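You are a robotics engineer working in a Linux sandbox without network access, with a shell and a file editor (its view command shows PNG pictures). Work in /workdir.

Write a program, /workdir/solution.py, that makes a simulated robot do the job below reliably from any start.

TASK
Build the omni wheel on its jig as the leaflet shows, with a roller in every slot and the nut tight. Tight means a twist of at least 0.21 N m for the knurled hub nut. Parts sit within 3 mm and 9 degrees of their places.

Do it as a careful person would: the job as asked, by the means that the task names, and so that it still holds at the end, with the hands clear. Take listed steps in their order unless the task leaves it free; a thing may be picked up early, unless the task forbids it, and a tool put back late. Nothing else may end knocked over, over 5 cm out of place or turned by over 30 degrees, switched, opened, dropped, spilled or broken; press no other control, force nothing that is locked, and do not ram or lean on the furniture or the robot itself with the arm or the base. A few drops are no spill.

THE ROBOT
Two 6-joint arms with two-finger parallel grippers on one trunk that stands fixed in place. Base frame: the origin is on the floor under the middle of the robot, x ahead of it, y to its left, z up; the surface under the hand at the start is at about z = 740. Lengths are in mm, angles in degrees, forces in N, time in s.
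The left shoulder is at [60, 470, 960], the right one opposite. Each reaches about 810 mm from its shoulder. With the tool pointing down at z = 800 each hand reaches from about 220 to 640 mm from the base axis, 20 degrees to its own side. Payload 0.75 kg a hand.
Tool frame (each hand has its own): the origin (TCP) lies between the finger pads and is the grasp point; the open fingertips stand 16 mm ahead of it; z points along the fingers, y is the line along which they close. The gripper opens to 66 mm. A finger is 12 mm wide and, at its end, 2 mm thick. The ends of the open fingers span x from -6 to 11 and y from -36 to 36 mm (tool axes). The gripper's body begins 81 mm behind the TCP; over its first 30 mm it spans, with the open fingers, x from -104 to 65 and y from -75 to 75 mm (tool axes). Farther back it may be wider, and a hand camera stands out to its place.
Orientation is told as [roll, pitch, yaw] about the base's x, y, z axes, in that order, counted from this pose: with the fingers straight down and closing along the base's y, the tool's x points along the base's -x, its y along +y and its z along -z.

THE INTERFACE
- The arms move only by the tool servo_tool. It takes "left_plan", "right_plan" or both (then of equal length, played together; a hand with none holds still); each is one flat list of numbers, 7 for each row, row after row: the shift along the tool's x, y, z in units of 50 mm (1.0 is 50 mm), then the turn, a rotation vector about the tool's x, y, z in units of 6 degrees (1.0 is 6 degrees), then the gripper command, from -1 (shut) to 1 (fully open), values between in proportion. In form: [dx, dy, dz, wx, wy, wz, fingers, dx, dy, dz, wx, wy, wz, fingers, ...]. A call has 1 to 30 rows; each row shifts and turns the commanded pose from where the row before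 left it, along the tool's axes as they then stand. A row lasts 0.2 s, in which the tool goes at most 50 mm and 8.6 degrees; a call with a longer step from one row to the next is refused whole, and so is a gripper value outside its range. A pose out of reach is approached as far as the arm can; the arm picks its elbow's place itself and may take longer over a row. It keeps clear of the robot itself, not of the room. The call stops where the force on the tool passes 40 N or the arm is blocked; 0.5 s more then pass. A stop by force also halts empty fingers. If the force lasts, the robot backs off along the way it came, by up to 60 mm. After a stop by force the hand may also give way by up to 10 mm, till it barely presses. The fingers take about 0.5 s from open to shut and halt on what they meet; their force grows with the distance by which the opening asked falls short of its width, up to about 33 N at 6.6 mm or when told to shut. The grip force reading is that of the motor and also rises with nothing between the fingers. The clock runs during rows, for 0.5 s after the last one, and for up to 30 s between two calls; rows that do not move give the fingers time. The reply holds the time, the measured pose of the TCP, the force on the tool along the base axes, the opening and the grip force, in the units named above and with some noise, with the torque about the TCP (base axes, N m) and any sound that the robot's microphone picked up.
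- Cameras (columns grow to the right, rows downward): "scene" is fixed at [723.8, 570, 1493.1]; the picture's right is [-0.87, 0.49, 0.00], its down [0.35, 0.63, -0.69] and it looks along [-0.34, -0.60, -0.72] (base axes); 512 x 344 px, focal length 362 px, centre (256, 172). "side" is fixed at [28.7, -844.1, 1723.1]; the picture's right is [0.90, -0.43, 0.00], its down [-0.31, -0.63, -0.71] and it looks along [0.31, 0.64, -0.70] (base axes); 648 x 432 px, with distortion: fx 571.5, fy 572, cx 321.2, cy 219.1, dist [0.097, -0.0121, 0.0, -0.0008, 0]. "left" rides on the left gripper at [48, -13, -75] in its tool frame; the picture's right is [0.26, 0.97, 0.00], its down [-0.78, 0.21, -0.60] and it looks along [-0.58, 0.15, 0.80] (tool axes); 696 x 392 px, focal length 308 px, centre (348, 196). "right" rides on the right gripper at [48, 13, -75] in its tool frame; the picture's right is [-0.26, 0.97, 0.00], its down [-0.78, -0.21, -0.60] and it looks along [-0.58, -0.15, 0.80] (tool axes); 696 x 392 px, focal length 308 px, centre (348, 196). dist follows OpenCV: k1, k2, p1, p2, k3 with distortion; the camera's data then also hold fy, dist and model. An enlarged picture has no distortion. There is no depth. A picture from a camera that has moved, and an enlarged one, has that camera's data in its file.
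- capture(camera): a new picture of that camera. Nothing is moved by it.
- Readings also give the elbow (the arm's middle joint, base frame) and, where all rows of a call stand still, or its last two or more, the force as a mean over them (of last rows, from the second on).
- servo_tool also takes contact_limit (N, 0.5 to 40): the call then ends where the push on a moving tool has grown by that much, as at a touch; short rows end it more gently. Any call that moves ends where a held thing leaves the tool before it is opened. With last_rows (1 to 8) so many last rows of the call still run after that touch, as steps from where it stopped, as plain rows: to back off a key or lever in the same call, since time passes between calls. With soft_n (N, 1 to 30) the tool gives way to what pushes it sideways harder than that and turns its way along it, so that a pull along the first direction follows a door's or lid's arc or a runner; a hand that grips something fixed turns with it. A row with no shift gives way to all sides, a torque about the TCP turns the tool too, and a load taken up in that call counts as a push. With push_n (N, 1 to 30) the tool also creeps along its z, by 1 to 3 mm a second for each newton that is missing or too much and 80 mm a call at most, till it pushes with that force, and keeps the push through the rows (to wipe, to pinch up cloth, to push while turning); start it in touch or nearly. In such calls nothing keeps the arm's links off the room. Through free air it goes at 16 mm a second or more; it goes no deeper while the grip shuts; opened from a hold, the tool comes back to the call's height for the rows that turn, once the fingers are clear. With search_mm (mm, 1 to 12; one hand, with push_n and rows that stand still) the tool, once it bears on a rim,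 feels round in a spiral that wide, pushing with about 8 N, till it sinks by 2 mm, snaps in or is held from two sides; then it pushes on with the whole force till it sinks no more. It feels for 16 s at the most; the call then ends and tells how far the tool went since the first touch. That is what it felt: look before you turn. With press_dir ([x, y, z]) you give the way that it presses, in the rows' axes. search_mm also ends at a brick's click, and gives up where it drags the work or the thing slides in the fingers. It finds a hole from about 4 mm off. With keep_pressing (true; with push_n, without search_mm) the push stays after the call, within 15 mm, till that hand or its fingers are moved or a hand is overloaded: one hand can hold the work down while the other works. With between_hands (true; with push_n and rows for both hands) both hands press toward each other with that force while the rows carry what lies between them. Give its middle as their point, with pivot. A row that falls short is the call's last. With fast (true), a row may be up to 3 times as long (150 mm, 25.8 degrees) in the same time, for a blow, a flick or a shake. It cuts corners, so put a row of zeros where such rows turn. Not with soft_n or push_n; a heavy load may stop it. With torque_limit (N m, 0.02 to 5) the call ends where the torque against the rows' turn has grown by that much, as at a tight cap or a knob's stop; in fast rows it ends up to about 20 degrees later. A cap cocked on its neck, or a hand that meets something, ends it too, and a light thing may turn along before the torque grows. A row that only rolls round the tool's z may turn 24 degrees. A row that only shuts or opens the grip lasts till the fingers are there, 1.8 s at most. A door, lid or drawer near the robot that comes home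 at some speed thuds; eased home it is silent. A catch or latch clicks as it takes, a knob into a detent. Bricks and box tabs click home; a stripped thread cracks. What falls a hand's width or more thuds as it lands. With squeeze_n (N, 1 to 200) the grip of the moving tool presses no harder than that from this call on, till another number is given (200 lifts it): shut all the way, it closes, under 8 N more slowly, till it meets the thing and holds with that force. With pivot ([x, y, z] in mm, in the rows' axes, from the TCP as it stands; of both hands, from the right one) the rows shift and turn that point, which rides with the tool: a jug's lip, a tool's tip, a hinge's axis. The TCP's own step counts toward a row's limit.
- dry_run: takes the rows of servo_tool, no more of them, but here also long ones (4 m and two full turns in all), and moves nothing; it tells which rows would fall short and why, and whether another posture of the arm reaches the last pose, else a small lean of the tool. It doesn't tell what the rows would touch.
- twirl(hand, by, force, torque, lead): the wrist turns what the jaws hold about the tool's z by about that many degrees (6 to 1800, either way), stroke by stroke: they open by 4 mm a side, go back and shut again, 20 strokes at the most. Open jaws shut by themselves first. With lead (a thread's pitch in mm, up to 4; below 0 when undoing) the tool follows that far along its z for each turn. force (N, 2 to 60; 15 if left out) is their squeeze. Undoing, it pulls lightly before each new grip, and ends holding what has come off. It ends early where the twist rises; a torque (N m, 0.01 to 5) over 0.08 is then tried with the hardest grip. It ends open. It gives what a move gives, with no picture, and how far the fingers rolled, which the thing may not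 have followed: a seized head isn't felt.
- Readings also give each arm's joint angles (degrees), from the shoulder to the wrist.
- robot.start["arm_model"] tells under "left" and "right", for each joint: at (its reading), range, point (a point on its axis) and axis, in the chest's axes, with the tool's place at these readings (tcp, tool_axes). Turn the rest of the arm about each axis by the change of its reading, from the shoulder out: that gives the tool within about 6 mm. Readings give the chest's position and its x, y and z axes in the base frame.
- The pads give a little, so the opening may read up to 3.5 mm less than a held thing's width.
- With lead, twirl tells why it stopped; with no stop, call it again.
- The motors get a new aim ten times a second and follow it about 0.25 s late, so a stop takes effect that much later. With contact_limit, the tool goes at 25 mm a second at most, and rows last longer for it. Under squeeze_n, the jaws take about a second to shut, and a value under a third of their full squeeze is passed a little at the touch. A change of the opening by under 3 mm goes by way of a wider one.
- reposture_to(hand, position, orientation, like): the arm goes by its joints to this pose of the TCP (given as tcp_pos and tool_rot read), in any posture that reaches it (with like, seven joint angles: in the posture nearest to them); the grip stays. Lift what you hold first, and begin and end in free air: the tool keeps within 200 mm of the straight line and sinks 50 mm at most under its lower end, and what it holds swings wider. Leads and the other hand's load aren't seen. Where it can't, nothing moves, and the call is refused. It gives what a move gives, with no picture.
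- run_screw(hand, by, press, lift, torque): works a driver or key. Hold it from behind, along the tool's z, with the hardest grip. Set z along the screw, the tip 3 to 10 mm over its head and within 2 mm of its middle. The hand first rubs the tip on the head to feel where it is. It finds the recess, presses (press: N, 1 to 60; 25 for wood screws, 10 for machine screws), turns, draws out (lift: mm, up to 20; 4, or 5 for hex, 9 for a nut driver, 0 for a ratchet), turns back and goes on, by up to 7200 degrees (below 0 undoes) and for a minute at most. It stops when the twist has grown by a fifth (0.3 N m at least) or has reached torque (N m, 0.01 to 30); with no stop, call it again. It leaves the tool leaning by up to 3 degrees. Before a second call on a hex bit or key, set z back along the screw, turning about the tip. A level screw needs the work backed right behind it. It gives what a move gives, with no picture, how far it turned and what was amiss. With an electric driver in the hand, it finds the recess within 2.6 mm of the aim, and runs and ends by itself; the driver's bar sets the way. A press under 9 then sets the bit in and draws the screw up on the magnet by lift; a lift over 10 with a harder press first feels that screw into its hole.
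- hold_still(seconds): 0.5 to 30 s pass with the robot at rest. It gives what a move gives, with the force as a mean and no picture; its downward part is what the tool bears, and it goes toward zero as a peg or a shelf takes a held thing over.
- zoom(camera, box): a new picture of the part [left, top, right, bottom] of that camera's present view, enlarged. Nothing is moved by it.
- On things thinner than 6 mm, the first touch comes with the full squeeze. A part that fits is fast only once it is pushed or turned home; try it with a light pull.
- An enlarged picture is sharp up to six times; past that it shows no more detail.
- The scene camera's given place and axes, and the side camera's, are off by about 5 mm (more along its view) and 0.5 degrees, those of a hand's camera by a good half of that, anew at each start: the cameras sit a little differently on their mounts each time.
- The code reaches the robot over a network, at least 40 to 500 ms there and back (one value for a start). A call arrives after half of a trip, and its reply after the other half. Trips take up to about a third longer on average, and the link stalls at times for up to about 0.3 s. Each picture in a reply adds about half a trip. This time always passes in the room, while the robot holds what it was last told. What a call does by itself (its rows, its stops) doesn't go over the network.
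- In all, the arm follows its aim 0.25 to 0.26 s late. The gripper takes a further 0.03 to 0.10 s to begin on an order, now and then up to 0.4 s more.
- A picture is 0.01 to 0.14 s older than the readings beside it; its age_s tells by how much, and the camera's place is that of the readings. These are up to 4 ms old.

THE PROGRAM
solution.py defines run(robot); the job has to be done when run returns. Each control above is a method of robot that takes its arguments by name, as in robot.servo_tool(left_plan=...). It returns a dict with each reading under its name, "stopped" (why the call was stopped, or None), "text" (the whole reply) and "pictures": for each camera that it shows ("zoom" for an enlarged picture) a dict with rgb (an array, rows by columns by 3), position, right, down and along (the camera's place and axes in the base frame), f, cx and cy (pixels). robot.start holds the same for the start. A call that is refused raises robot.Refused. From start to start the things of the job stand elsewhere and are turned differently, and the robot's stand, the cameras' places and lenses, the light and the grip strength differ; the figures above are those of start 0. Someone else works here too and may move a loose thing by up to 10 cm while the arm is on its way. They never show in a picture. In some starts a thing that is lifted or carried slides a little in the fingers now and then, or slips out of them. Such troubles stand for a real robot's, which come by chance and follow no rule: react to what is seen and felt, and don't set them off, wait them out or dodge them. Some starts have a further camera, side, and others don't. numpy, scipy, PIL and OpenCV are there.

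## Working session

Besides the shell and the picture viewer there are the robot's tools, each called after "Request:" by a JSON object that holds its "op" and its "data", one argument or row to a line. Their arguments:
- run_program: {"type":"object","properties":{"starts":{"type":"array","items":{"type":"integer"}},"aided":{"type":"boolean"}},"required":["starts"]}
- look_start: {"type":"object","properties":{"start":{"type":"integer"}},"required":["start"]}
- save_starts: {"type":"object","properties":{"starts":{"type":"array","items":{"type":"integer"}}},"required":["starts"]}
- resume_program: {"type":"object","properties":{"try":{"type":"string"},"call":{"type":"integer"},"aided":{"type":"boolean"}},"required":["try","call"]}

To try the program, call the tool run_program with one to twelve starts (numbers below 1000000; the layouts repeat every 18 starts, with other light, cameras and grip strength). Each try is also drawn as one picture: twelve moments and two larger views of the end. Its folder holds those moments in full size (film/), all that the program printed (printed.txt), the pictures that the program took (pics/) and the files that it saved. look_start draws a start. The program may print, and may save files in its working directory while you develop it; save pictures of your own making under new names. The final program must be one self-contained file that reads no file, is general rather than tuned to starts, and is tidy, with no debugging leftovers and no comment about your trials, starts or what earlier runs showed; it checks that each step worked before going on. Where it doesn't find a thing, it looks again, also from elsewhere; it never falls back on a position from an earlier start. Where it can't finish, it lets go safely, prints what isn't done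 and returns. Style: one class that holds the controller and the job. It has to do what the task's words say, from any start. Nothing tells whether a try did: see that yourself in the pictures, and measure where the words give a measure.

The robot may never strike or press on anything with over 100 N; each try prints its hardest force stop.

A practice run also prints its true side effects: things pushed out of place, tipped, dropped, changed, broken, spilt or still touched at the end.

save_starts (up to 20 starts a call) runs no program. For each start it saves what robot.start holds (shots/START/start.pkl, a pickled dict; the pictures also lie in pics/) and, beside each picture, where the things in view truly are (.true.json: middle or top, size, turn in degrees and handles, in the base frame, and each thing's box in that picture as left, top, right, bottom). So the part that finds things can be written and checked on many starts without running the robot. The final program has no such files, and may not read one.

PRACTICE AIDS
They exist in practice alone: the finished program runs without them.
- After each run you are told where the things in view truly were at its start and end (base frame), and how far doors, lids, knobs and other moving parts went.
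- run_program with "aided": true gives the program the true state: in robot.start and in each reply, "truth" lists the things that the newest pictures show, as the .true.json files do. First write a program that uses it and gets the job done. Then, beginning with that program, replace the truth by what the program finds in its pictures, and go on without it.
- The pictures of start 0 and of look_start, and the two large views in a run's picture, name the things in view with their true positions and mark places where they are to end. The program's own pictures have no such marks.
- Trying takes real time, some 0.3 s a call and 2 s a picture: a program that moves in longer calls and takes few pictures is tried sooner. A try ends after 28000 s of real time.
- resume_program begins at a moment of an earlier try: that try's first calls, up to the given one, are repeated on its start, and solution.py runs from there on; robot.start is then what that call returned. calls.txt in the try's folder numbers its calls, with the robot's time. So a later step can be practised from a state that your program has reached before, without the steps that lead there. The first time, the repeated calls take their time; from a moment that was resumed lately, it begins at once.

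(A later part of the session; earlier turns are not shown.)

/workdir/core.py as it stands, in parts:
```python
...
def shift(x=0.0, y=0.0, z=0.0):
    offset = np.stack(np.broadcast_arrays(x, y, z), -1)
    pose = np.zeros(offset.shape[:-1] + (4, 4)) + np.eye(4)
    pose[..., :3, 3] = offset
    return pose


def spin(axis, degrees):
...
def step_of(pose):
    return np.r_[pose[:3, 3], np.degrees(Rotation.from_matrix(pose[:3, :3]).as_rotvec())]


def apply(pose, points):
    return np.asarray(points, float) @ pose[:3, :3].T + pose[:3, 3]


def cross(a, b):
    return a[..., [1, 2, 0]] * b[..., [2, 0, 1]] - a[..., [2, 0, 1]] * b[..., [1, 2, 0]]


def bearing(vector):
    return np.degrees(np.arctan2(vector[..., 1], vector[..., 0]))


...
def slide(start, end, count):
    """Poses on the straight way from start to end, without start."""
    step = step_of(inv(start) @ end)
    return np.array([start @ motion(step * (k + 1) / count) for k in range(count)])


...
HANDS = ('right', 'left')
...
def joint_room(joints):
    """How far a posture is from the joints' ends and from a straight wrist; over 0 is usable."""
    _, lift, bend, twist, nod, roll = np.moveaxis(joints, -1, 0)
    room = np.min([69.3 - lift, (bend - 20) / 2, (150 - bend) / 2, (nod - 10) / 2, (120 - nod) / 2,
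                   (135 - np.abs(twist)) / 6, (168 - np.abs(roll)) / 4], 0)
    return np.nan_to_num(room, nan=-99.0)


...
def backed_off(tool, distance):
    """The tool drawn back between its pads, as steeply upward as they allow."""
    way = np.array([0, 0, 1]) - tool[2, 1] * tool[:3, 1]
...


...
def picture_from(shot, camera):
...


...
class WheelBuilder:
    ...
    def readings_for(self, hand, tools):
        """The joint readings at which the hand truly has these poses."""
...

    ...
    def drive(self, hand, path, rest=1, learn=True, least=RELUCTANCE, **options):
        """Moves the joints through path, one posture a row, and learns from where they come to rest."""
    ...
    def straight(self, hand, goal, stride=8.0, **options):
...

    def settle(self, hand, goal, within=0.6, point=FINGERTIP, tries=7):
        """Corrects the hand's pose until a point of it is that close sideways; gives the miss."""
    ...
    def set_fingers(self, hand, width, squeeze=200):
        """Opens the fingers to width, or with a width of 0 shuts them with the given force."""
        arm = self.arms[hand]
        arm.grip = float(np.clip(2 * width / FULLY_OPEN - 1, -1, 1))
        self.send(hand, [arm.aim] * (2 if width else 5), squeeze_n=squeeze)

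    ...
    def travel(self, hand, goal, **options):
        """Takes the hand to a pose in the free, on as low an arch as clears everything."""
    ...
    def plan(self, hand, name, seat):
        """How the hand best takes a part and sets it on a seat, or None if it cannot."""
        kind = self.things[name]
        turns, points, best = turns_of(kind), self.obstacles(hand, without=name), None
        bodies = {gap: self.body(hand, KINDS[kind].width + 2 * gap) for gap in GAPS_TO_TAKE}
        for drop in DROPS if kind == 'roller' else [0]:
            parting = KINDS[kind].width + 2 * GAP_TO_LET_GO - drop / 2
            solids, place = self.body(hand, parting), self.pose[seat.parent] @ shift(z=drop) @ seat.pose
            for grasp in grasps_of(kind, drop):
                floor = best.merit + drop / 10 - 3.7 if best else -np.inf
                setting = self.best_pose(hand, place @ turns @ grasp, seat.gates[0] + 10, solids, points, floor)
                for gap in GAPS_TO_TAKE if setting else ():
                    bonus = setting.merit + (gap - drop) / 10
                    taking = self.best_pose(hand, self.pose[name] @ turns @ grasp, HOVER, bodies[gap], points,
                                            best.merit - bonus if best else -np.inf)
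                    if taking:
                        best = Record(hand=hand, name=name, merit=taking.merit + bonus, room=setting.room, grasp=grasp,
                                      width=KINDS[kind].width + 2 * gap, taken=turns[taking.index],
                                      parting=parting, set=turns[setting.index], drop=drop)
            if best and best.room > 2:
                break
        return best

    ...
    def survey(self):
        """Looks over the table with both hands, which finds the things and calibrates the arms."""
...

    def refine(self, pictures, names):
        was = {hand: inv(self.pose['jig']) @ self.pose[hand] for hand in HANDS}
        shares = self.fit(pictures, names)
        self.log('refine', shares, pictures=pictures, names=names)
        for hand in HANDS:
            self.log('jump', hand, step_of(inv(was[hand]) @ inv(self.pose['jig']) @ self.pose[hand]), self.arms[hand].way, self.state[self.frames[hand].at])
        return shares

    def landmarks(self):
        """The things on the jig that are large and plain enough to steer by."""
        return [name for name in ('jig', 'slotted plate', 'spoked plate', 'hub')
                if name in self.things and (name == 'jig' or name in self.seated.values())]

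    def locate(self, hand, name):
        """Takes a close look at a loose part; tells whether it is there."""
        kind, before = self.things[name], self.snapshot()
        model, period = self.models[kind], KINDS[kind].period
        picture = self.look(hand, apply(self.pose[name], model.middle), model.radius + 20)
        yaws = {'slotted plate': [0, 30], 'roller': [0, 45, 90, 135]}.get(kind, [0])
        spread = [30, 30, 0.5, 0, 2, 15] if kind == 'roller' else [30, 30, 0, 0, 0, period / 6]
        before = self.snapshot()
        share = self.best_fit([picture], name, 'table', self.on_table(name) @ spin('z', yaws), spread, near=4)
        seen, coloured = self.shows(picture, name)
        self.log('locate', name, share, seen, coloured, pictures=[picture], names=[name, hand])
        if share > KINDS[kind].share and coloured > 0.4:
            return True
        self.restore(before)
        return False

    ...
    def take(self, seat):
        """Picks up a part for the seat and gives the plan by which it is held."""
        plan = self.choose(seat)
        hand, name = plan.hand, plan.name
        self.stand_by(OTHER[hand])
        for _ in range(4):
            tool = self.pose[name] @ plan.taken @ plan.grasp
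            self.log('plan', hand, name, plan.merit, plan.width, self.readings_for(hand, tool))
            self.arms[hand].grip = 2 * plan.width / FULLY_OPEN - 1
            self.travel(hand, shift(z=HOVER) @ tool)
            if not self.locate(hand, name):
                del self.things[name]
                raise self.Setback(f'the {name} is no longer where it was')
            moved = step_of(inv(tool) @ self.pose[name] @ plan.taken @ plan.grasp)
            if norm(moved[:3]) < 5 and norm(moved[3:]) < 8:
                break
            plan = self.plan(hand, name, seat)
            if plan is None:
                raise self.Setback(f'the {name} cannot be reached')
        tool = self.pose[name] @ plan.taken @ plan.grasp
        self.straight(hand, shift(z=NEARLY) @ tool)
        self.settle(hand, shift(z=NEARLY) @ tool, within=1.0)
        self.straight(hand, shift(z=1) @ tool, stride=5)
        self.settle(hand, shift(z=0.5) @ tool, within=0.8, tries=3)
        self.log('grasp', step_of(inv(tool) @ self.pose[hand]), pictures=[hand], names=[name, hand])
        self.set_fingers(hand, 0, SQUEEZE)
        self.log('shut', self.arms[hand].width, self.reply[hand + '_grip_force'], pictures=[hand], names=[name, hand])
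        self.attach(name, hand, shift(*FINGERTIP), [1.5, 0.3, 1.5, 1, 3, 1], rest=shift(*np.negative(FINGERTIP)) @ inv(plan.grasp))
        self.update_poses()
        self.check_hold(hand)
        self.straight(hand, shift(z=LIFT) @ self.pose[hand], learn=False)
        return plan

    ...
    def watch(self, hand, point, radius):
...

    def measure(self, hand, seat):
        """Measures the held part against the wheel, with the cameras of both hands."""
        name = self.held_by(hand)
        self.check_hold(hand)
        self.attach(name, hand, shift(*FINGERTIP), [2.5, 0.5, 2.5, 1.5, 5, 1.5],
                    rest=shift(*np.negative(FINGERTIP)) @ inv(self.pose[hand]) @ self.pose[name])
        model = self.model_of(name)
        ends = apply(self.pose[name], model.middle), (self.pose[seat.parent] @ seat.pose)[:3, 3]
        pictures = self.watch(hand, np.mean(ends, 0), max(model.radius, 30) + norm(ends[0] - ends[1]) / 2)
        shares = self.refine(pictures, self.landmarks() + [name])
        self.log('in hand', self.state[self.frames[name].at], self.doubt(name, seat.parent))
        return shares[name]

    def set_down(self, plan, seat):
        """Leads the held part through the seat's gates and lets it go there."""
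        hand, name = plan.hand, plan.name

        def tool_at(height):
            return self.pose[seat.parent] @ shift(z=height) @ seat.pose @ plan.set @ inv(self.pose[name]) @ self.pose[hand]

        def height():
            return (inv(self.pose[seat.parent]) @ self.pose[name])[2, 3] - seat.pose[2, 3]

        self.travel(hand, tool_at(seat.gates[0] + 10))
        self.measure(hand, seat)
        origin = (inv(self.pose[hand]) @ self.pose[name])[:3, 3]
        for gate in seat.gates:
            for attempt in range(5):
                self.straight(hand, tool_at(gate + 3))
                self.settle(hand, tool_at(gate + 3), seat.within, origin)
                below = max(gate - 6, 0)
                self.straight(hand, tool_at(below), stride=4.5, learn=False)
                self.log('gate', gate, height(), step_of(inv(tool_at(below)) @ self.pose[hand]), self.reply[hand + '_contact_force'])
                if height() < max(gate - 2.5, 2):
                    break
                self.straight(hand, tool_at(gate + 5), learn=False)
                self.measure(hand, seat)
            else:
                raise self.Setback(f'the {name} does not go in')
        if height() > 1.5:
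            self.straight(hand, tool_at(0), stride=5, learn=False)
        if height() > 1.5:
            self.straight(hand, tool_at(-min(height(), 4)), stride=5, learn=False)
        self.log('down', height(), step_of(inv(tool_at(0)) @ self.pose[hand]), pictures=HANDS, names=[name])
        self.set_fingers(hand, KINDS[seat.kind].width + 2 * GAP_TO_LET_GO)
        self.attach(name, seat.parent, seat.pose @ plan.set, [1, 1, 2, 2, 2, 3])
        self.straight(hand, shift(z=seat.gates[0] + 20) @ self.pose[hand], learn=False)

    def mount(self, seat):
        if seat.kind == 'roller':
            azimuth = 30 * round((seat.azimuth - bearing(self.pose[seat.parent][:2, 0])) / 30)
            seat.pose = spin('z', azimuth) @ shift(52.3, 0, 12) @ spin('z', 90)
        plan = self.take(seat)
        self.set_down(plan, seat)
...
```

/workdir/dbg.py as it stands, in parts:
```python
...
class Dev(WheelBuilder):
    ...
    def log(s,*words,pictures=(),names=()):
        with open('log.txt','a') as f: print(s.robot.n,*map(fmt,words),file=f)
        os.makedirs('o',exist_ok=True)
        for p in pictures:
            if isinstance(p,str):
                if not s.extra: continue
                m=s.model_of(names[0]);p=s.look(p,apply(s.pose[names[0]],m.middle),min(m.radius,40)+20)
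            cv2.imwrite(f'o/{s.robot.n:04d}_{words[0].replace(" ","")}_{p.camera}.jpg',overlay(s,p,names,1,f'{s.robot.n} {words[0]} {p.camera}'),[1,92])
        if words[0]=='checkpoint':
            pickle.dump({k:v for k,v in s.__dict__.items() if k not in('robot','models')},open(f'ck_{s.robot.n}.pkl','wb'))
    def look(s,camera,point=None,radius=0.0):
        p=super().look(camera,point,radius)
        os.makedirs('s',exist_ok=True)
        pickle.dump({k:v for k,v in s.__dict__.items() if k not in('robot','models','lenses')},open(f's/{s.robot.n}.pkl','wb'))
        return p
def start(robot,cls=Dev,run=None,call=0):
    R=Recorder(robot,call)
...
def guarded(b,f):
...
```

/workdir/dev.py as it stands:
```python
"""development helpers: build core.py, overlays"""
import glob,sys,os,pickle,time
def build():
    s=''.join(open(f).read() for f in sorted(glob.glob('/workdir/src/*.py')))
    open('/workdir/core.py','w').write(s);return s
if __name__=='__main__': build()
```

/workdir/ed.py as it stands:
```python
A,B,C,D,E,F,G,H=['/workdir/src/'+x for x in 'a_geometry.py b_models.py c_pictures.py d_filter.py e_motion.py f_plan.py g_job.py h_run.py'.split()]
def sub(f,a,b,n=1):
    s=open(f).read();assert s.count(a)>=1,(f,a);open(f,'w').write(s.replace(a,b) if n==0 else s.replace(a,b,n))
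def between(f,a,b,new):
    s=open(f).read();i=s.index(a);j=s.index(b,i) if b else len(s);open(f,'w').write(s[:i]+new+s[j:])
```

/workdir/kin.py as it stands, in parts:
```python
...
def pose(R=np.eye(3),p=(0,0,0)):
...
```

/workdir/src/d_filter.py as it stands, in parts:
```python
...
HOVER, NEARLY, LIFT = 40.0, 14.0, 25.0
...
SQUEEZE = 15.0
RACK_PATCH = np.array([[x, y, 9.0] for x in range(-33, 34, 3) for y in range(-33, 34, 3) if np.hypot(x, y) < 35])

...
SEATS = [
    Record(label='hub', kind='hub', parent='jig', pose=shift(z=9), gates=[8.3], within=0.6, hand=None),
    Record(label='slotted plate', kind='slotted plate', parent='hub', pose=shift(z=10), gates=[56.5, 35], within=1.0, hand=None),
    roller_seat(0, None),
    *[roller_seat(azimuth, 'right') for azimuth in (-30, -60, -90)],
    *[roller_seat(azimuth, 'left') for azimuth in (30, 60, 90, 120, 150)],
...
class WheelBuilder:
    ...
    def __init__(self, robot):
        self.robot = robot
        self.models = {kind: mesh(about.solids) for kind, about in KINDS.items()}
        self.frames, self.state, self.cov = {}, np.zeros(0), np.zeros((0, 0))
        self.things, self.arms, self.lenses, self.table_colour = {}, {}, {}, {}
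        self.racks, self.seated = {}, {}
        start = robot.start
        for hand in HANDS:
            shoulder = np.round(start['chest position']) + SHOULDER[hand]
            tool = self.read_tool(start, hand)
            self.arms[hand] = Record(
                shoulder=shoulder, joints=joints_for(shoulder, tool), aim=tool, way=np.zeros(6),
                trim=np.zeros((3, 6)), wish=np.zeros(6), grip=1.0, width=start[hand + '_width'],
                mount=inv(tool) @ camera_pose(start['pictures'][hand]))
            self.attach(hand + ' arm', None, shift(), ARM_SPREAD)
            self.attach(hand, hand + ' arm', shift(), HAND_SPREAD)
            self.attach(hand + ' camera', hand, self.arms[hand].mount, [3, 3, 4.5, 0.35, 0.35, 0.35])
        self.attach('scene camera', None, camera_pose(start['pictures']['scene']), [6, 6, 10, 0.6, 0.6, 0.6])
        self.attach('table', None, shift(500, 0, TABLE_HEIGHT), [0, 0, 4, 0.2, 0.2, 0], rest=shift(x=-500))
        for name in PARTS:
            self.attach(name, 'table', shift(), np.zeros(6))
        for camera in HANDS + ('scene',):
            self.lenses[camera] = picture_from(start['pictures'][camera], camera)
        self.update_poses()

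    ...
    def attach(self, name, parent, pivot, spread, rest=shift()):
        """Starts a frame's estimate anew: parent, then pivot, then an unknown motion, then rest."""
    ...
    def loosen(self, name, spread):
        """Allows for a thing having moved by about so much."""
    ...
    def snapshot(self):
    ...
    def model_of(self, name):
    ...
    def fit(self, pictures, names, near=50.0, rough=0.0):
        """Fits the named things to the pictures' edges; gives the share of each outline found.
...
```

```bash
cd /workdir && python3 - <<'EOF'
from ed import *
between(G,'    def refine(','    def landmarks','''    def refine(self, pictures, names, rough=0.0):
        shares = self.fit(pictures, names, rough=rough)
        self.log('refine', shares, pictures=pictures, names=names)
        return shares

''')
sub(G,'''        kind, before = self.things[name], self.snapshot()
        model, period''','''        kind = self.things[name]
        model, period''')
sub(G,"spread, near=4)\n        seen","spread, near=3, rough=2.5)\n        seen")
sub(G,"self.log('plan', hand, name, plan.merit, plan.width,","self.log('plan', hand, name, plan.merit, plan.room, plan.drop, plan.width,")
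sub(G,"self.travel(hand, shift(z=HOVER) @ tool)","self.travel(hand, shift(z=HOVER - NEARLY) @ backed_off(tool, NEARLY))")
sub(G,'''        self.straight(hand, shift(z=NEARLY) @ tool)
        self.settle(hand, shift(z=NEARLY) @ tool, within=1.0)
        self.straight(hand, shift(z=1) @ tool, stride=5)
        self.settle(hand, shift(z=0.5) @ tool, within=0.8, tries=3)
''','''        self.straight(hand, backed_off(tool, NEARLY))
        self.settle(hand, backed_off(tool, NEARLY), within=1.0)
        self.straight(hand, backed_off(tool, 0.5), stride=5)
        self.settle(hand, tool, within=0.8, tries=3)
''')
between(G,'    def set_down',None,'''    def set_down(self, plan, seat):
        """Leads the held part through the seat's gates."""
        hand, name = plan.hand, plan.name

        def tool_at(height):
            return self.pose[seat.parent] @ shift(z=height) @ seat.pose @ plan.set @ inv(self.pose[name]) @ self.pose[hand]

        def height():
            return (inv(self.pose[seat.parent]) @ self.pose[name])[2, 3] - seat.pose[2, 3]

        self.travel(hand, tool_at(seat.gates[0] + 10))
        self.measure(hand, seat)
        origin = (inv(self.pose[hand]) @ self.pose[name])[:3, 3]
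        for gate in seat.gates:
            for attempt in range(5):
                self.straight(hand, tool_at(gate + 3))
                self.settle(hand, tool_at(gate + 3), seat.within, origin)
                below = max(gate - 6, plan.drop)
                self.straight(hand, tool_at(below), stride=4.5, learn=False)
                self.log('gate', gate, height(), step_of(inv(tool_at(below)) @ self.pose[hand]), self.reply[hand + '_contact_force'])
                if height() < max(gate - 2.5, 2):
                    break
                self.straight(hand, tool_at(gate + 5), learn=False)
                self.measure(hand, seat)
            else:
                raise self.Setback(f'the {name} does not go in')
        if height() > plan.drop + 1.5:
            self.straight(hand, tool_at(plan.drop), stride=5, learn=False)
        if height() > plan.drop + 1.5:
            self.straight(hand, tool_at(plan.drop - min(height() - plan.drop, 4)), stride=5, learn=False)
        self.log('down', height(), step_of(inv(tool_at(plan.drop)) @ self.pose[hand]), pictures=HANDS, names=[name])

    def let_go(self, plan, seat):
        hand = plan.hand
        self.set_fingers(hand, plan.parting)
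        self.attach(plan.name, seat.parent, seat.pose @ plan.set, [1, 1, 2, 2, 2, 3])
        clear = backed_off(self.pose[hand], 12)
        path = np.r_[slide(self.pose[hand], clear, 3), slide(clear, shift(z=seat.gates[0] + 8) @ clear, 3 + int(seat.gates[0] / 10))]
        self.drive(hand, self.readings_for(hand, path), learn=False)

    def allow_for_play(self):
        for name in self.landmarks():
            self.loosen(name, PLAY[name])

    def mount(self, seat):
        if seat.kind == 'roller':
            azimuth = 30 * round((seat.azimuth - bearing(self.pose[seat.parent][:2, 0])) / 30)
            seat.pose = spin('z', azimuth) @ shift(52.3, 0, 12) @ spin('z', 90)
        plan = self.take(seat)
        self.set_down(plan, seat)
        if seat.kind == 'nut':
            self.plan_ = plan
            self.log('checkpoint', 'nut on')
            return self.screw(plan)
        self.let_go(plan, seat)
        name = plan.name
        model = self.model_of(name)
        self.allow_for_play()
        pictures = self.watch(plan.hand, apply(self.pose[name], model.middle), model.radius + 20)
        self.refine(pictures, self.landmarks() + [name], rough=1.0)
        self.log('seated', name, self.state[self.frames[name].at])
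        self.seated[seat.label] = name

    def build(self):
        if not self.things:
            self.survey()
        for seat in SEATS:
            if seat.label not in self.seated:
                self.log('checkpoint', seat.label)
                self.mount(seat)
''')
sub(G,'''        model = self.model_of(name)
        ends =''','''        self.allow_for_play()
        model = self.model_of(name)
        ends =''')
sub(G,"shares = self.refine(pictures, self.landmarks() + [name])\n        self.log('in hand'","shares = self.refine(pictures, self.landmarks() + [name], rough=1.5)\n        self.log('in hand'")
sub(D,"RACK_PATCH =","""PLAY = {'jig': np.zeros(6), 'hub': [0.1, 0.1, 0.05, 0.2, 0.2, 0.4], 'slotted plate': [0.15, 0.15, 0.15, 0.4, 0.4, 1],
        'spoked plate': [0.15, 0.15, 0.15, 0.4, 0.4, 1]}
RACK_PATCH =""")
sub(E,"(2 if width else 5)","(2 if width else 4)")
EOF
python3 dev.py; cat > nutexp.py <<'EOF'
from dbg import *
class Exp(Dev):
    def info(s,tag,hand,goal):
        H=s.pose['hub'];r=s.reply
        F=np.array(r[hand+'_contact_force']);M=np.array(r[hand+'_wrist_torque'])+cross((s.pose[hand][:3,3]-H[:3,3])/1000,F)
        e=apply(s.pose[hand],(8,0,16))-apply(goal,(8,0,16))
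        s.log(tag,'e',e,'turn',step_of(s.pose[hand]@inv(goal))[3:],'F',F,'M',M,'w',r[hand+'_width'],r[hand+'_grip_force'],{k:v for k,v in r.items() if 'sound' in k or k=='stopped' and v})
    def screw(s,plan,strokes=70):
        hand=plan.hand;grasp=inv(s.pose['nut'])@s.pose[hand]
        now=bearing((inv(s.pose['hub'])@s.pose['nut'])[:2,0]);z=65.5;pitch=1.25
        def grip(h,z,g): return s.pose['hub']@shift(z=z)@spin('z',h)@g
        hs=now+np.arange(-60,61,2.)
        ok=np.min([joint_room(s.readings_for(hand,grip(hs,zz,plan.grasp))) for zz in (52,67)],0)>1.5
        lo,hi=hs[ok].min(),hs[ok].max();s.log('range',now,lo,hi,s.readings_for(hand,grip(np.array([lo,now,hi]),z,plan.grasp)))
        def swing(a,b,z0,z1,g,step=5,**o):
            n=int(abs(a-b)/step)+2;t=np.linspace(0,1,n+1)[1:];t=0.5*t+0.5*t*t*(3-2*t)
            T=grip(a+(b-a)*t,z0+(z1-z0)*t,g);s.drive(hand,s.readings_for(hand,T),rest=2,**o);return T[-1]
        def see():
            s.allow_for_play();s.attach('nut','hub',shift(z=z),[.5,.5,1.5,2,2,0])
            ps=s.watch(hand,apply(s.pose['hub'],[0,0,52]),38)
            s.refine(ps,s.landmarks()+['nut'],rough=1.0)
            s.log('nut',z,s.state[s.frames['nut'].at]);return (inv(s.pose['hub'])@s.pose['nut'])[2,3]
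        s.info('back0',hand,swing(now,hi,z-1.5,z-1.5,grasp,learn=False)if 0 else s.pose[hand]) if 0 else None
        s.info('back0',hand,swing(now,hi,z-1.5,z-1.5,grasp,learn=False))
        g=grasp;last=99;squeeze=15;tight=0
        for k in range(strokes):
            dz=pitch*(hi-lo)/360
            s.info(f'turn{k}',hand,swing(hi,lo,z-1.5*(k==0),z-dz-1.5*(k==0),g,learn=False));z=max(z-dz,53.5)
            s.set_fingers(hand,38);g=plan.grasp
            if k==0: s.attach('nut','hub',shift(z=z),[0]*6)
            s.info(f'back{k}',hand,swing(lo,hi,z,z,g,step=7))
            if k<3 or k%5==0 or z<54.2:
                z=see()
                if z<54.2 and last-z<0.12:
                    tight+=1;squeeze=[15,15,15,10,6,20,25,200,200,200][min(tight,9)];s.log('squeeze',squeeze)
                    if tight>8: break
                last=z
                if k%10==0: s.log('checkpoint')
            s.settle(hand,grip(hi,z,g),0.9,(8,0,16),3)
            s.set_fingers(hand,0,squeeze);s.info(f'shut{k}',hand,grip(hi,z,g))
        s.straight(hand,shift(z=40)@s.pose[hand])
EOF
sed -i '/if 0 else None/d' nutexp.py
cat > solution.py <<'EOF'
import sys,os;sys.path.insert(0,'/workdir')
from nutexp import *
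def run(robot):
    if os.getcwd().endswith('start1'): SEATS[:]=[SEATS[0],SEATS[-2],SEATS[-1]]
    b=start(robot,Exp);b.extra=False;guarded(b,b.build)
EOF
sed -i "s/if k not in('robot','models')},open(f'ck_/if k not in('robot','models','reply')},open(f'ck_/; s/not in('robot','models','lenses')/not in('robot','models','lenses','reply')/" dbg.py
python3 - <<'EOF'
from ed import *
sub(D,'''            self.lenses[camera] = picture_from(start['pictures'][camera], camera)
''','''            shot = picture_from(start['pictures'][camera], camera)
            self.lenses[camera] = Record(f=shot.f, size=shot.size, centre=shot.centre)
''')
EOF
python3 dev.py
```

```text
(no output)
```

Request:
{"op": "run_program", "data": {
  "starts": [0,1,9],
  "aided": true
}}

```text
start 0: the program ran to its end; ended at 740 s after 425 calls; force stops 0; side effects: none; picture: runs/016_start0/film.png
truly, at the start (base frame, mm): hexagon hub middle [530.0, -151.0, 773.0], turned -61.0 degrees; slotted plate middle [632.0, 239.0, 748.0], turned -87.0 degrees; spoked plate middle [648.0, -215.0, 750.0], turned -104.0 degrees; clamp collar middle [387.0, 38.0, 744.0], turned -128.0 degrees; rubber roller middle [393.0, 314.0, 756.0], turned -130.0 degrees; rubber roller middle [363.0, 277.0, 756.0], turned -130.0 degrees; rubber roller middle [332.0, 240.0, 756.0], turned -130.0 degrees; rubber roller middle [437.0, 278.0, 756.0], turned -130.0 degrees; rubber roller middle [406.0, 241.0, 756.0], turned -130.0 degrees; rubber roller middle [375.0, 204.0, 756.0], turned -130.0 degrees; rubber roller middle [445.0, -241.0, 756.0], turned -116.0 degrees; rubber roller middle [424.0, -285.0, 756.0], turned -116.0 degrees; rubber roller middle [403.0, -328.0, 756.0], turned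 -116.0 degrees; rubber roller middle [495.0, -266.0, 756.0], turned -116.0 degrees; rubber roller middle [474.0, -309.0, 756.0], turned -116.0 degrees; rubber roller middle [454.0, -352.0, 756.0], turned -116.0 degrees
truly, at the end (base frame, mm): hexagon hub middle [565.0, 0.0, 782.0], turned -29.0 degrees; slotted plate middle [564.0, 0.0, 767.0], turned -150.0 degrees; spoked plate middle [565.0, 0.0, 785.0], turned -120.0 degrees; clamp collar middle [565.0, 0.0, 799.0], turned -128.0 degrees; rubber roller middle [564.0, 53.0, 771.0], turned -180.0 degrees; rubber roller middle [591.0, 45.0, 771.0], turned 149.0 degrees; rubber roller middle [610.0, 27.0, 771.0], turned 120.0 degrees; rubber roller middle [512.0, 0.0, 771.0], turned 91.0 degrees; rubber roller middle [519.0, 27.0, 771.0], turned -120.0 degrees; rubber roller middle [538.0, 46.0, 771.0], turned 30.0 degrees; rubber roller middle [538.0, -45.0, 771.0], turned -31.0 degrees; rubber roller middle [609.0, -26.0, 771.0], turned 59.0 degrees; rubber roller middle [616.0, 0.0, 771.0], turned 91.0 degrees; rubber roller middle [519.0, -26.0, 771.0], turned 120.0 degrees; rubber roller middle [564.0, -52.0, 771.0], turned -178.0 degrees; rubber roller middle [590.0, -45.0, 771.0], turned -150.0 degrees
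Traceback (most recent call last):
  File "/workdir/dbg.py", line 50, in guarded
    try: f()
         ~^^
  File "/workdir/core.py", line 1227, in build
    self.mount(seat)
    ~~~~~~~~~~^^^^^^
  File "/workdir/core.py", line 1206, in mount
    plan = self.take(seat)
  File "/workdir/core.py", line 1114, in take
    raise self.Setback(f'the {name} is no longer where it was')
core.Setback: the nut is no longer where it was

start 1: the program ran to its end; ended at 719 s after 329 calls; force stops 0; side effects: ow nut is still touched; picture: runs/016_start1/film.png
truly, at the start (base frame, mm): hexagon hub middle [428.0, -129.0, 773.0], turned -112.0 degrees; slotted plate middle [628.0, 200.0, 748.0], turned -78.0 degrees; spoked plate middle [648.0, -190.0, 750.0], turned -95.0 degrees; clamp collar middle [468.0, 49.0, 744.0], turned -93.0 degrees; rubber roller middle [415.0, 299.0, 756.0], turned -72.0 degrees; rubber roller middle [430.0, 253.0, 756.0], turned -72.0 degrees; rubber roller middle [445.0, 207.0, 756.0], turned -72.0 degrees; rubber roller middle [468.0, 316.0, 756.0], turned -72.0 degrees; rubber roller middle [483.0, 271.0, 756.0], turned -72.0 degrees; rubber roller middle [498.0, 225.0, 756.0], turned -72.0 degrees; rubber roller middle [435.0, -243.0, 756.0], turned -90.0 degrees; rubber roller middle [435.0, -291.0, 756.0], turned -90.0 degrees; rubber roller middle [435.0, -339.0, 756.0], turned -90.0 degrees; rubber roller middle [491.0, -244.0, 756.0], turned -90.0 degrees; rubber roller middle [491.0, -292.0, 756.0], turned -90.0 degrees; rubber roller middle [491.0, -340.0, 756.0], turned -90.0 degrees
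truly, at the end (base frame, mm): hexagon hub middle [572.0, 0.0, 785.0], turned -31.0 degrees; slotted plate middle [628.0, 200.0, 748.0], turned -78.0 degrees; spoked plate middle [648.0, -190.0, 750.0], turned -95.0 degrees; clamp collar middle [576.0, -1.0, 799.0], turned -77.0 degrees; rubber roller middle [415.0, 299.0, 756.0], turned -72.0 degrees; rubber roller middle [430.0, 253.0, 756.0], turned -72.0 degrees; rubber roller middle [445.0, 207.0, 756.0], turned -72.0 degrees; rubber roller middle [468.0, 316.0, 756.0], turned -72.0 degrees; rubber roller middle [483.0, 271.0, 756.0], turned -72.0 degrees; rubber roller middle [498.0, 225.0, 756.0], turned -72.0 degrees; rubber roller middle [435.0, -243.0, 756.0], turned -90.0 degrees; rubber roller middle [435.0, -291.0, 756.0], turned -90.0 degrees; rubber roller middle [435.0, -339.0, 756.0], turned -90.0 degrees; rubber roller middle [491.0, -244.0, 756.0], turned -90.0 degrees; rubber roller middle [491.0, -292.0, 756.0], turned -90.0 degrees; rubber roller middle [491.0, -340.0, 756.0], turned -90.0 degrees
nutexp.py", line 39, in screw
    s.set_fingers(hand,0,squeeze);s.info(f'shut{k}',hand,grip(hi,z,g))
    ~~~~~~~~~~~~~^^^^^^^^^^^^^^^^
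  File "/workdir/core.py", line 926, in set_fingers
    self.send(hand, [arm.aim] * (2 if width else 4), squeeze_n=squeeze)
    ~~~~~~~~~^^^^^^^^^^^^^^^^^^^^^^^^^^^^^^^^^^^^^^^^^^^^^^^^^^^^^^^^^^
  File "/workdir/core.py", line 872, in send
    raise self.Setback(f'the {hand} arm was stopped: {self.reply["stopped"]}')
core.Setback: the right arm was stopped: stopped in row 4 (right hand): the held thing left the tool; the commanded pose is now the measured one

start 9: the program ran to its end; ended at 487 s after 249 calls; force stops 0; side effects: none; picture: runs/016_start9/film.png
truly, at the start (base frame, mm): hexagon hub middle [445.0, -134.0, 773.0], turned -99.0 degrees; slotted plate middle [630.0, 224.0, 748.0], turned -69.0 degrees; spoked plate middle [621.0, -146.0, 750.0], turned -83.0 degrees; clamp collar middle [524.0, 92.0, 744.0], turned -101.0 degrees; rubber roller middle [443.0, 348.0, 756.0], turned -112.0 degrees; rubber roller middle [425.0, 304.0, 756.0], turned -112.0 degrees; rubber roller middle [407.0, 260.0, 756.0], turned -112.0 degrees; rubber roller middle [495.0, 327.0, 756.0], turned -112.0 degrees; rubber roller middle [477.0, 283.0, 756.0], turned -112.0 degrees; rubber roller middle [459.0, 238.0, 756.0], turned -112.0 degrees; rubber roller middle [451.0, -225.0, 756.0], turned -106.0 degrees; rubber roller middle [438.0, -271.0, 756.0], turned -106.0 degrees; rubber roller middle [425.0, -317.0, 756.0], turned -106.0 degrees; rubber roller middle [505.0, -240.0, 756.0], turned -106.0 degrees; rubber roller middle [492.0, -286.0, 756.0], turned -106.0 degrees; rubber roller middle [479.0, -332.0, 756.0], turned -106.0 degrees
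truly, at the end (base frame, mm): hexagon hub middle [565.0, 0.0, 782.0], turned -31.0 degrees; slotted plate middle [565.0, 0.0, 767.0], turned -32.0 degrees; spoked plate middle [621.0, -146.0, 750.0], turned -83.0 degrees; clamp collar middle [524.0, 92.0, 744.0], turned -101.0 degrees; rubber roller middle [593.0, 43.0, 771.0], turned -32.0 degrees; rubber roller middle [611.0, 24.0, 770.0], turned 117.0 degrees; rubber roller middle [612.0, 102.0, 756.0], turned -55.0 degrees; rubber roller middle [619.0, 217.0, 756.0], turned -64.0 degrees; rubber roller middle [640.0, 172.0, 756.0], turned -53.0 degrees; rubber roller middle [661.0, 130.0, 756.0], turned -59.0 degrees; rubber roller middle [563.0, -51.0, 771.0], turned 178.0 degrees; rubber roller middle [609.0, -28.0, 770.0], turned 58.0 degrees; rubber roller middle [617.0, -2.0, 770.0], turned 87.0 degrees; rubber roller middle [504.0, -240.0, 756.0], turned -106.0 degrees; rubber roller middle [490.0, -286.0, 756.0], turned -106.0 degrees; rubber roller middle [589.0, -47.0, 771.0], turned -152.0 degrees
Traceback (most recent call last):
  File "/workdir/dbg.py", line 50, in guarded
    try: f()
         ~^^
  File "/workdir/core.py", line 1227, in build
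    self.mount(seat)
    ~~~~~~~~~~^^^^^^
  File "/workdir/core.py", line 1206, in mount
    plan = self.take(seat)
  File "/workdir/core.py", line 1114, in take
    raise self.Setback(f'the {name} is no longer where it was')
core.Setback: the roller 5 is no longer where it was
```

```bash
cd /workdir; grep -v recognise runs/016_start9/log.txt | grep -e plan -e locate -e seated -e checkpoint | cut -c1-150; grep -e locate -e plan runs/016_start0/log.txt | tail -3; grep recognise runs/016_start0/log.txt | grep nut
```

```text
18 checkpoint hub
18 plan right hub 6.23 4.00 0 30.00 [54.09 47.76 78.37 -40.93 64.60 114.14]
21 locate hub 0.78 0.84 0.53
56 seated hub [0.41 0.18 0.24 -0.31 -0.65 -0.03]
56 checkpoint slotted plate
57 plan left slotted plate 6.23 4.00 0 43.20 [-15.07 57.90 61.47 -37.50 46.94 79.39]
59 locate slotted plate 0.79 0.60 0.95
80 seated slotted plate [-0.35 0.03 -0.24 -0.23 0.08 -0.61]
80 checkpoint roller at 0 degrees
81 plan right roller 4 3.82 1.85 4.00 34.00 [33.63 46.88 83.02 -22.55 82.26 -30.80]
83 locate roller 4 0.76 1.00 0.89
101 seated roller 4 [-0.22 -0.31 -0.06 -0.08 -0.58 -0.20]
101 checkpoint roller at -30 degrees
101 plan right roller 3 5.13 3.98 2.00 34.00 [43.98 33.17 116.30 -72.08 41.18 -49.13]
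104 locate roller 3 0.81 1.00 0.87
104 plan right roller 3 5.11 3.98 2.00 34.00 [37.71 56.61 64.85 -21.99 95.33 -30.19]
106 locate roller 3 0.77 1.00 0.90
137 seated roller 3 [0.19 0.05 -0.13 -0.01 -0.18 0.19]
137 checkpoint roller at -60 degrees
137 plan right roller 7 5.49 4.00 0.00 34.00 [4.30 33.73 108.62 53.50 40.90 -112.26]
140 locate roller 7 0.70 1.00 0.84
171 seated roller 7 [-0.33 -0.32 -0.19 0.50 0.02 1.14]
171 checkpoint roller at -90 degrees
171 plan right roller 1 5.87 4.00 0.00 34.00 [25.96 33.58 102.65 20.80 36.42 119.47]
174 locate roller 1 0.70 1.00 0.91
192 seated roller 1 [0.38 -0.44 -0.34 0.55 0.19 -0.07]
192 checkpoint roller at 30 degrees
193 plan left roller 12 5.06 3.99 2.00 34.00 [-44.34 40.33 100.85 46.85 63.16 40.98]
195 locate roller 12 0.75 1.00 0.88
218 seated roller 12 [0.12 0.24 -0.13 -0.03 -0.11 -0.57]
218 checkpoint roller at 60 degrees
218 plan left roller 10 5.28 4.00 0.00 34.00 [-3.86 36.77 102.84 -32.95 56.90 130.06]
221 locate roller 10 0.73 1.00 0.78
247 seated roller 10 [0.25 -0.72 -0.37 0.13 0.04 0.27]
247 checkpoint roller at 90 degrees
247 plan left roller 5 5.30 4.00 0.00 34.00 [-24.08 31.68 107.60 -18.77 43.56 -74.04]
249 locate roller 5 0.12 0.90 0.00
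    plan = self.take(seat)
249 checkpoint end, cpu 60.39
423 plan right nut 6.32 4.00 0 44.00 [54.40 47.74 82.70 -50.28 35.98 93.11]
425 locate nut 0.47 1.00 0.93
    plan = self.take(seat)
4 recognise nut [472.00 -72.00] 0.97 1.00 0.96
```

View /workdir/runs/016_start9/film.png

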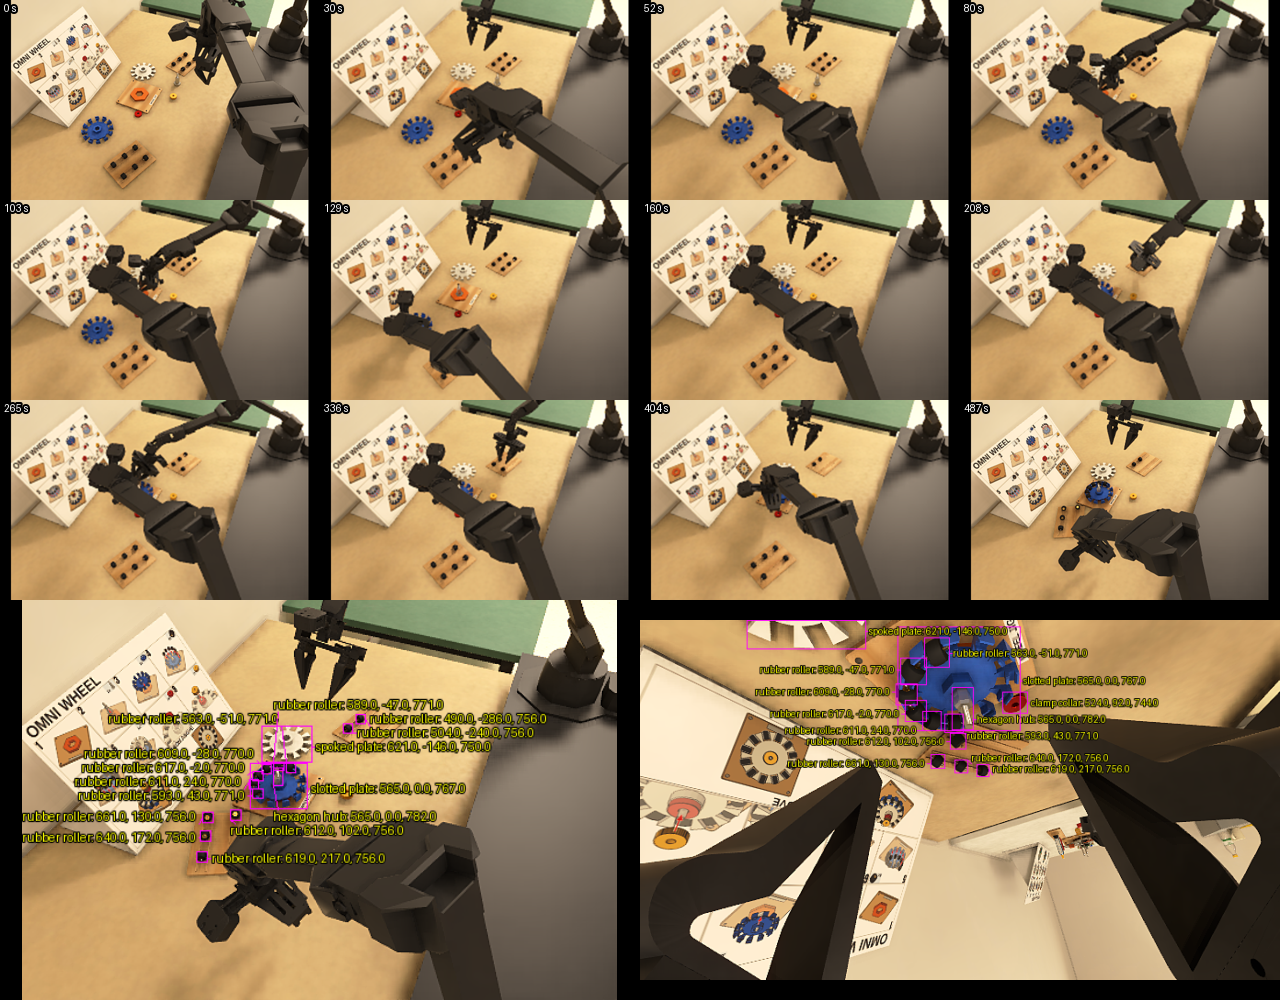

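```bash
cd /workdir && grep -v -e recognise -e settle runs/016_start1/log.txt | sed -n '28,400p' | cut -c1-170 | awk 'NR<40 || /nut|squeeze|turn[0-9]*[05] |turn[3-9][0-9]/' | grep -v refine | tail -90
```

```text
61 grasp [-0.34 0.55 -0.73 0.03 -0.08 0.38]
62 shut 28.90 15.80
66 in hand [1.69 -0.06 -3.48 -0.03 0.47 -0.45] 0.44
71 gate 1 4.83 [-3.21 -0.04 -3.63 0.22 0.18 0.05] [-9.90 -5.80 5.10]
74 in hand [0.20 -0.13 -0.26 -0.00 1.91 0.30] 0.42
83 gate 1 0.63 [-0.47 0.07 -0.42 0.09 0.46 0.28] [2.80 1.20 2.40]
83 down 0.63 [-0.47 0.07 -0.42 0.09 0.46 0.28]
83 checkpoint nut on
83 range 39.72 -20.28 49.72 [49.16 63.42 34.89 -26.38 54.58 52.94 37.46 59.95 41.77 25.38 48.18 -40.79 35.85 65.63 30.44 29.18 58.35 -50.40]
84 back0 e [-0.09 0.53 2.08] turn [-0.31 0.37 -0.35] F [-11.50 -7.30 1.90] M [0.61 -0.97 -0.22] w 28.60 14.10 {}
85 turn0 e [2.33 -0.92 2.61] turn [0.18 -0.58 -1.01] F [-9.40 -11.70 1.00] M [0.98 -0.77 0.06] w 28.60 14.10 {}
87 back0 e [-2.07 1.73 -0.72] turn [-0.39 0.18 -0.16] F [-3.60 -2.10 1.20] M [0.10 -0.27 -0.06] w 38.90 0.00 {}
89 nut 65.26 [0.02 -0.07 0.48 0.19 0.14 0.00]
89 checkpoint
93 shut0 e [1.92 0.62 5.22] turn [-0.35 -0.40 -0.48] F [6.60 5.20 -0.40] M [-0.46 0.72 0.15] w 28.30 16.00 {}
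94 turn1 e [4.64 -0.90 5.27] turn [0.12 -0.94 -0.95] F [-9.10 -11.00 1.40] M [0.92 -0.91 0.07] w 28.30 15.60 {}
96 back1 e [-2.11 1.32 -1.84] turn [-0.87 0.22 -0.07] F [-12.50 -7.70 1.00] M [0.68 -1.08 -0.10] w 38.80 0.10 {}
98 nut 65.49 [-0.01 -0.08 0.02 0.15 0.10 -0.00]
101 shut1 e [0.56 -0.23 0.14] turn [-0.22 -0.03 -0.02] F [13.00 10.30 0.70] M [-0.96 1.24 0.04] w 29.30 12.90 {}
102 turn2 e [1.23 -0.61 0.23] turn [-0.25 -0.09 -0.57] F [4.00 3.20 2.10] M [-0.43 0.45 0.07] w 29.30 12.70 {}
104 back2 e [-2.08 1.80 -0.32] turn [-0.26 0.11 0.53] F [-11.90 -7.90 1.60] M [0.66 -1.05 -0.12] w 38.30 0.10 {}
106 nut 65.27 [-0.03 -0.10 -0.03 0.16 0.09 0.00]
110 shut2 e [0.18 -0.44 0.66] turn [-0.10 -0.02 0.04] F [13.30 9.30 -2.60] M [-0.91 1.21 0.01] w 28.90 15.40 {}
111 turn3 e [0.04 -0.95 -0.24] turn [-0.11 0.20 0.16] F [-8.30 -11.40 1.40] M [1.04 -0.73 0.16] w 28.90 15.20 {}
113 back3 e [0.51 -1.09 -1.51] turn [-0.02 0.17 -0.33] F [4.10 3.80 0.70] M [-0.40 0.42 0.01] w 37.90 0.10 {}
117 shut3 e [2.16 1.32 10.21] turn [0.71 -1.20 -0.06] F [9.10 7.10 -1.40] M [-0.69 1.01 0.04] w 9.40 13.10 {}
118 turn4 e [-0.29 3.90 8.11] turn [0.82 -0.85 1.03] F [-7.30 -9.40 3.90] M [0.86 -0.71 0.22] w 9.40 21.10 {}
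120 back4 e [4.42 -4.66 4.06] turn [0.49 -0.57 -1.13] F [-11.00 -7.60 2.40] M [0.66 -1.04 -0.22] w 38.30 0.60 {}
124 shut4 e [-3.10 5.22 5.33] turn [0.55 -0.01 0.17] F [1.10 -0.20 8.50] M [-0.03 0.21 0.09] w 12.00 13.20 {}
125 turn5 e [-4.51 6.18 5.66] turn [0.56 -0.38 0.63] F [-6.40 -9.30 4.30] M [0.91 -0.59 0.27] w 10.80 13.80 {}
127 back5 e [-1.81 2.49 4.98] turn [0.15 -0.30 -0.03] F [-10.20 -5.90 4.40] M [0.54 -1.05 -0.11] w 37.80 0.80 {}
129 nut 64.51 [-0.39 0.23 4.41 -0.70 -0.54 0.00]
132 shut5 e [0.13 1.15 1.55] turn [0.26 -0.22 -0.51] F [-1.50 -0.70 5.30] M [0.11 -0.17 -0.04] w 11.90 12.70 {}
159 turn10 e [-4.07 6.78 1.26] turn [0.56 -0.31 1.23] F [-6.50 -8.30 5.00] M [0.87 -0.60 0.26] w 10.50 15.70 {}
163 nut 67.70 [-0.21 0.24 -0.45 -0.53 0.87 -0.00]
196 turn15 e [-7.68 7.80 2.46] turn [-0.07 -0.08 1.35] F [-5.50 -7.90 7.00] M [0.75 -0.52 0.26] w 10.30 16.40 {}
200 nut 66.04 [-0.57 0.40 1.52 -0.17 -0.94 0.00]
233 turn20 e [-7.11 8.04 1.73] turn [0.04 -0.49 1.62] F [-5.40 -7.90 6.60] M [0.74 -0.50 0.27] w 10.20 15.20 {}
237 nut 66.35 [-0.43 0.29 0.98 -0.28 -1.37 0.00]
264 turn25 e [-5.37 7.82 0.05] turn [0.57 -0.50 1.13] F [0.60 -0.90 5.30] M [-0.03 0.14 0.04] w 10.60 12.50 {}
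268 nut 66.11 [-0.26 0.06 0.85 -1.42 -0.43 -0.00]
301 turn30 e [-3.37 4.24 0.19] turn [0.38 0.04 0.67] F [1.30 1.60 2.30] M [-0.25 0.18 0.01] w 10.20 15.20 {}
305 nut 65.75 [0.08 0.03 0.24 1.31 -0.16 -0.00]
310 turn31 e [-3.22 3.78 1.58] turn [0.47 -0.07 0.85] F [-8.60 -10.10 2.90] M [0.83 -0.77 0.22] w 9.50 15.20 {}
316 turn32 e [-3.98 3.75 0.51] turn [0.47 0.12 0.65] F [-7.20 -10.80 1.50] M [0.99 -0.64 0.26] w 10.00 17.40 {}
323 turn33 e [-2.89 4.06 0.98] turn [0.16 -0.19 0.91] F [-7.80 -10.00 2.70] M [0.87 -0.65 0.24] w 9.60 14.70 {}
  File "/workdir/nutexp.py", line 39, in screw
    s.set_fingers(hand,0,squeeze);s.info(f'shut{k}',hand,grip(hi,z,g))
    self.send(hand, [arm.aim] * (2 if width else 4), squeeze_n=squeeze)
```

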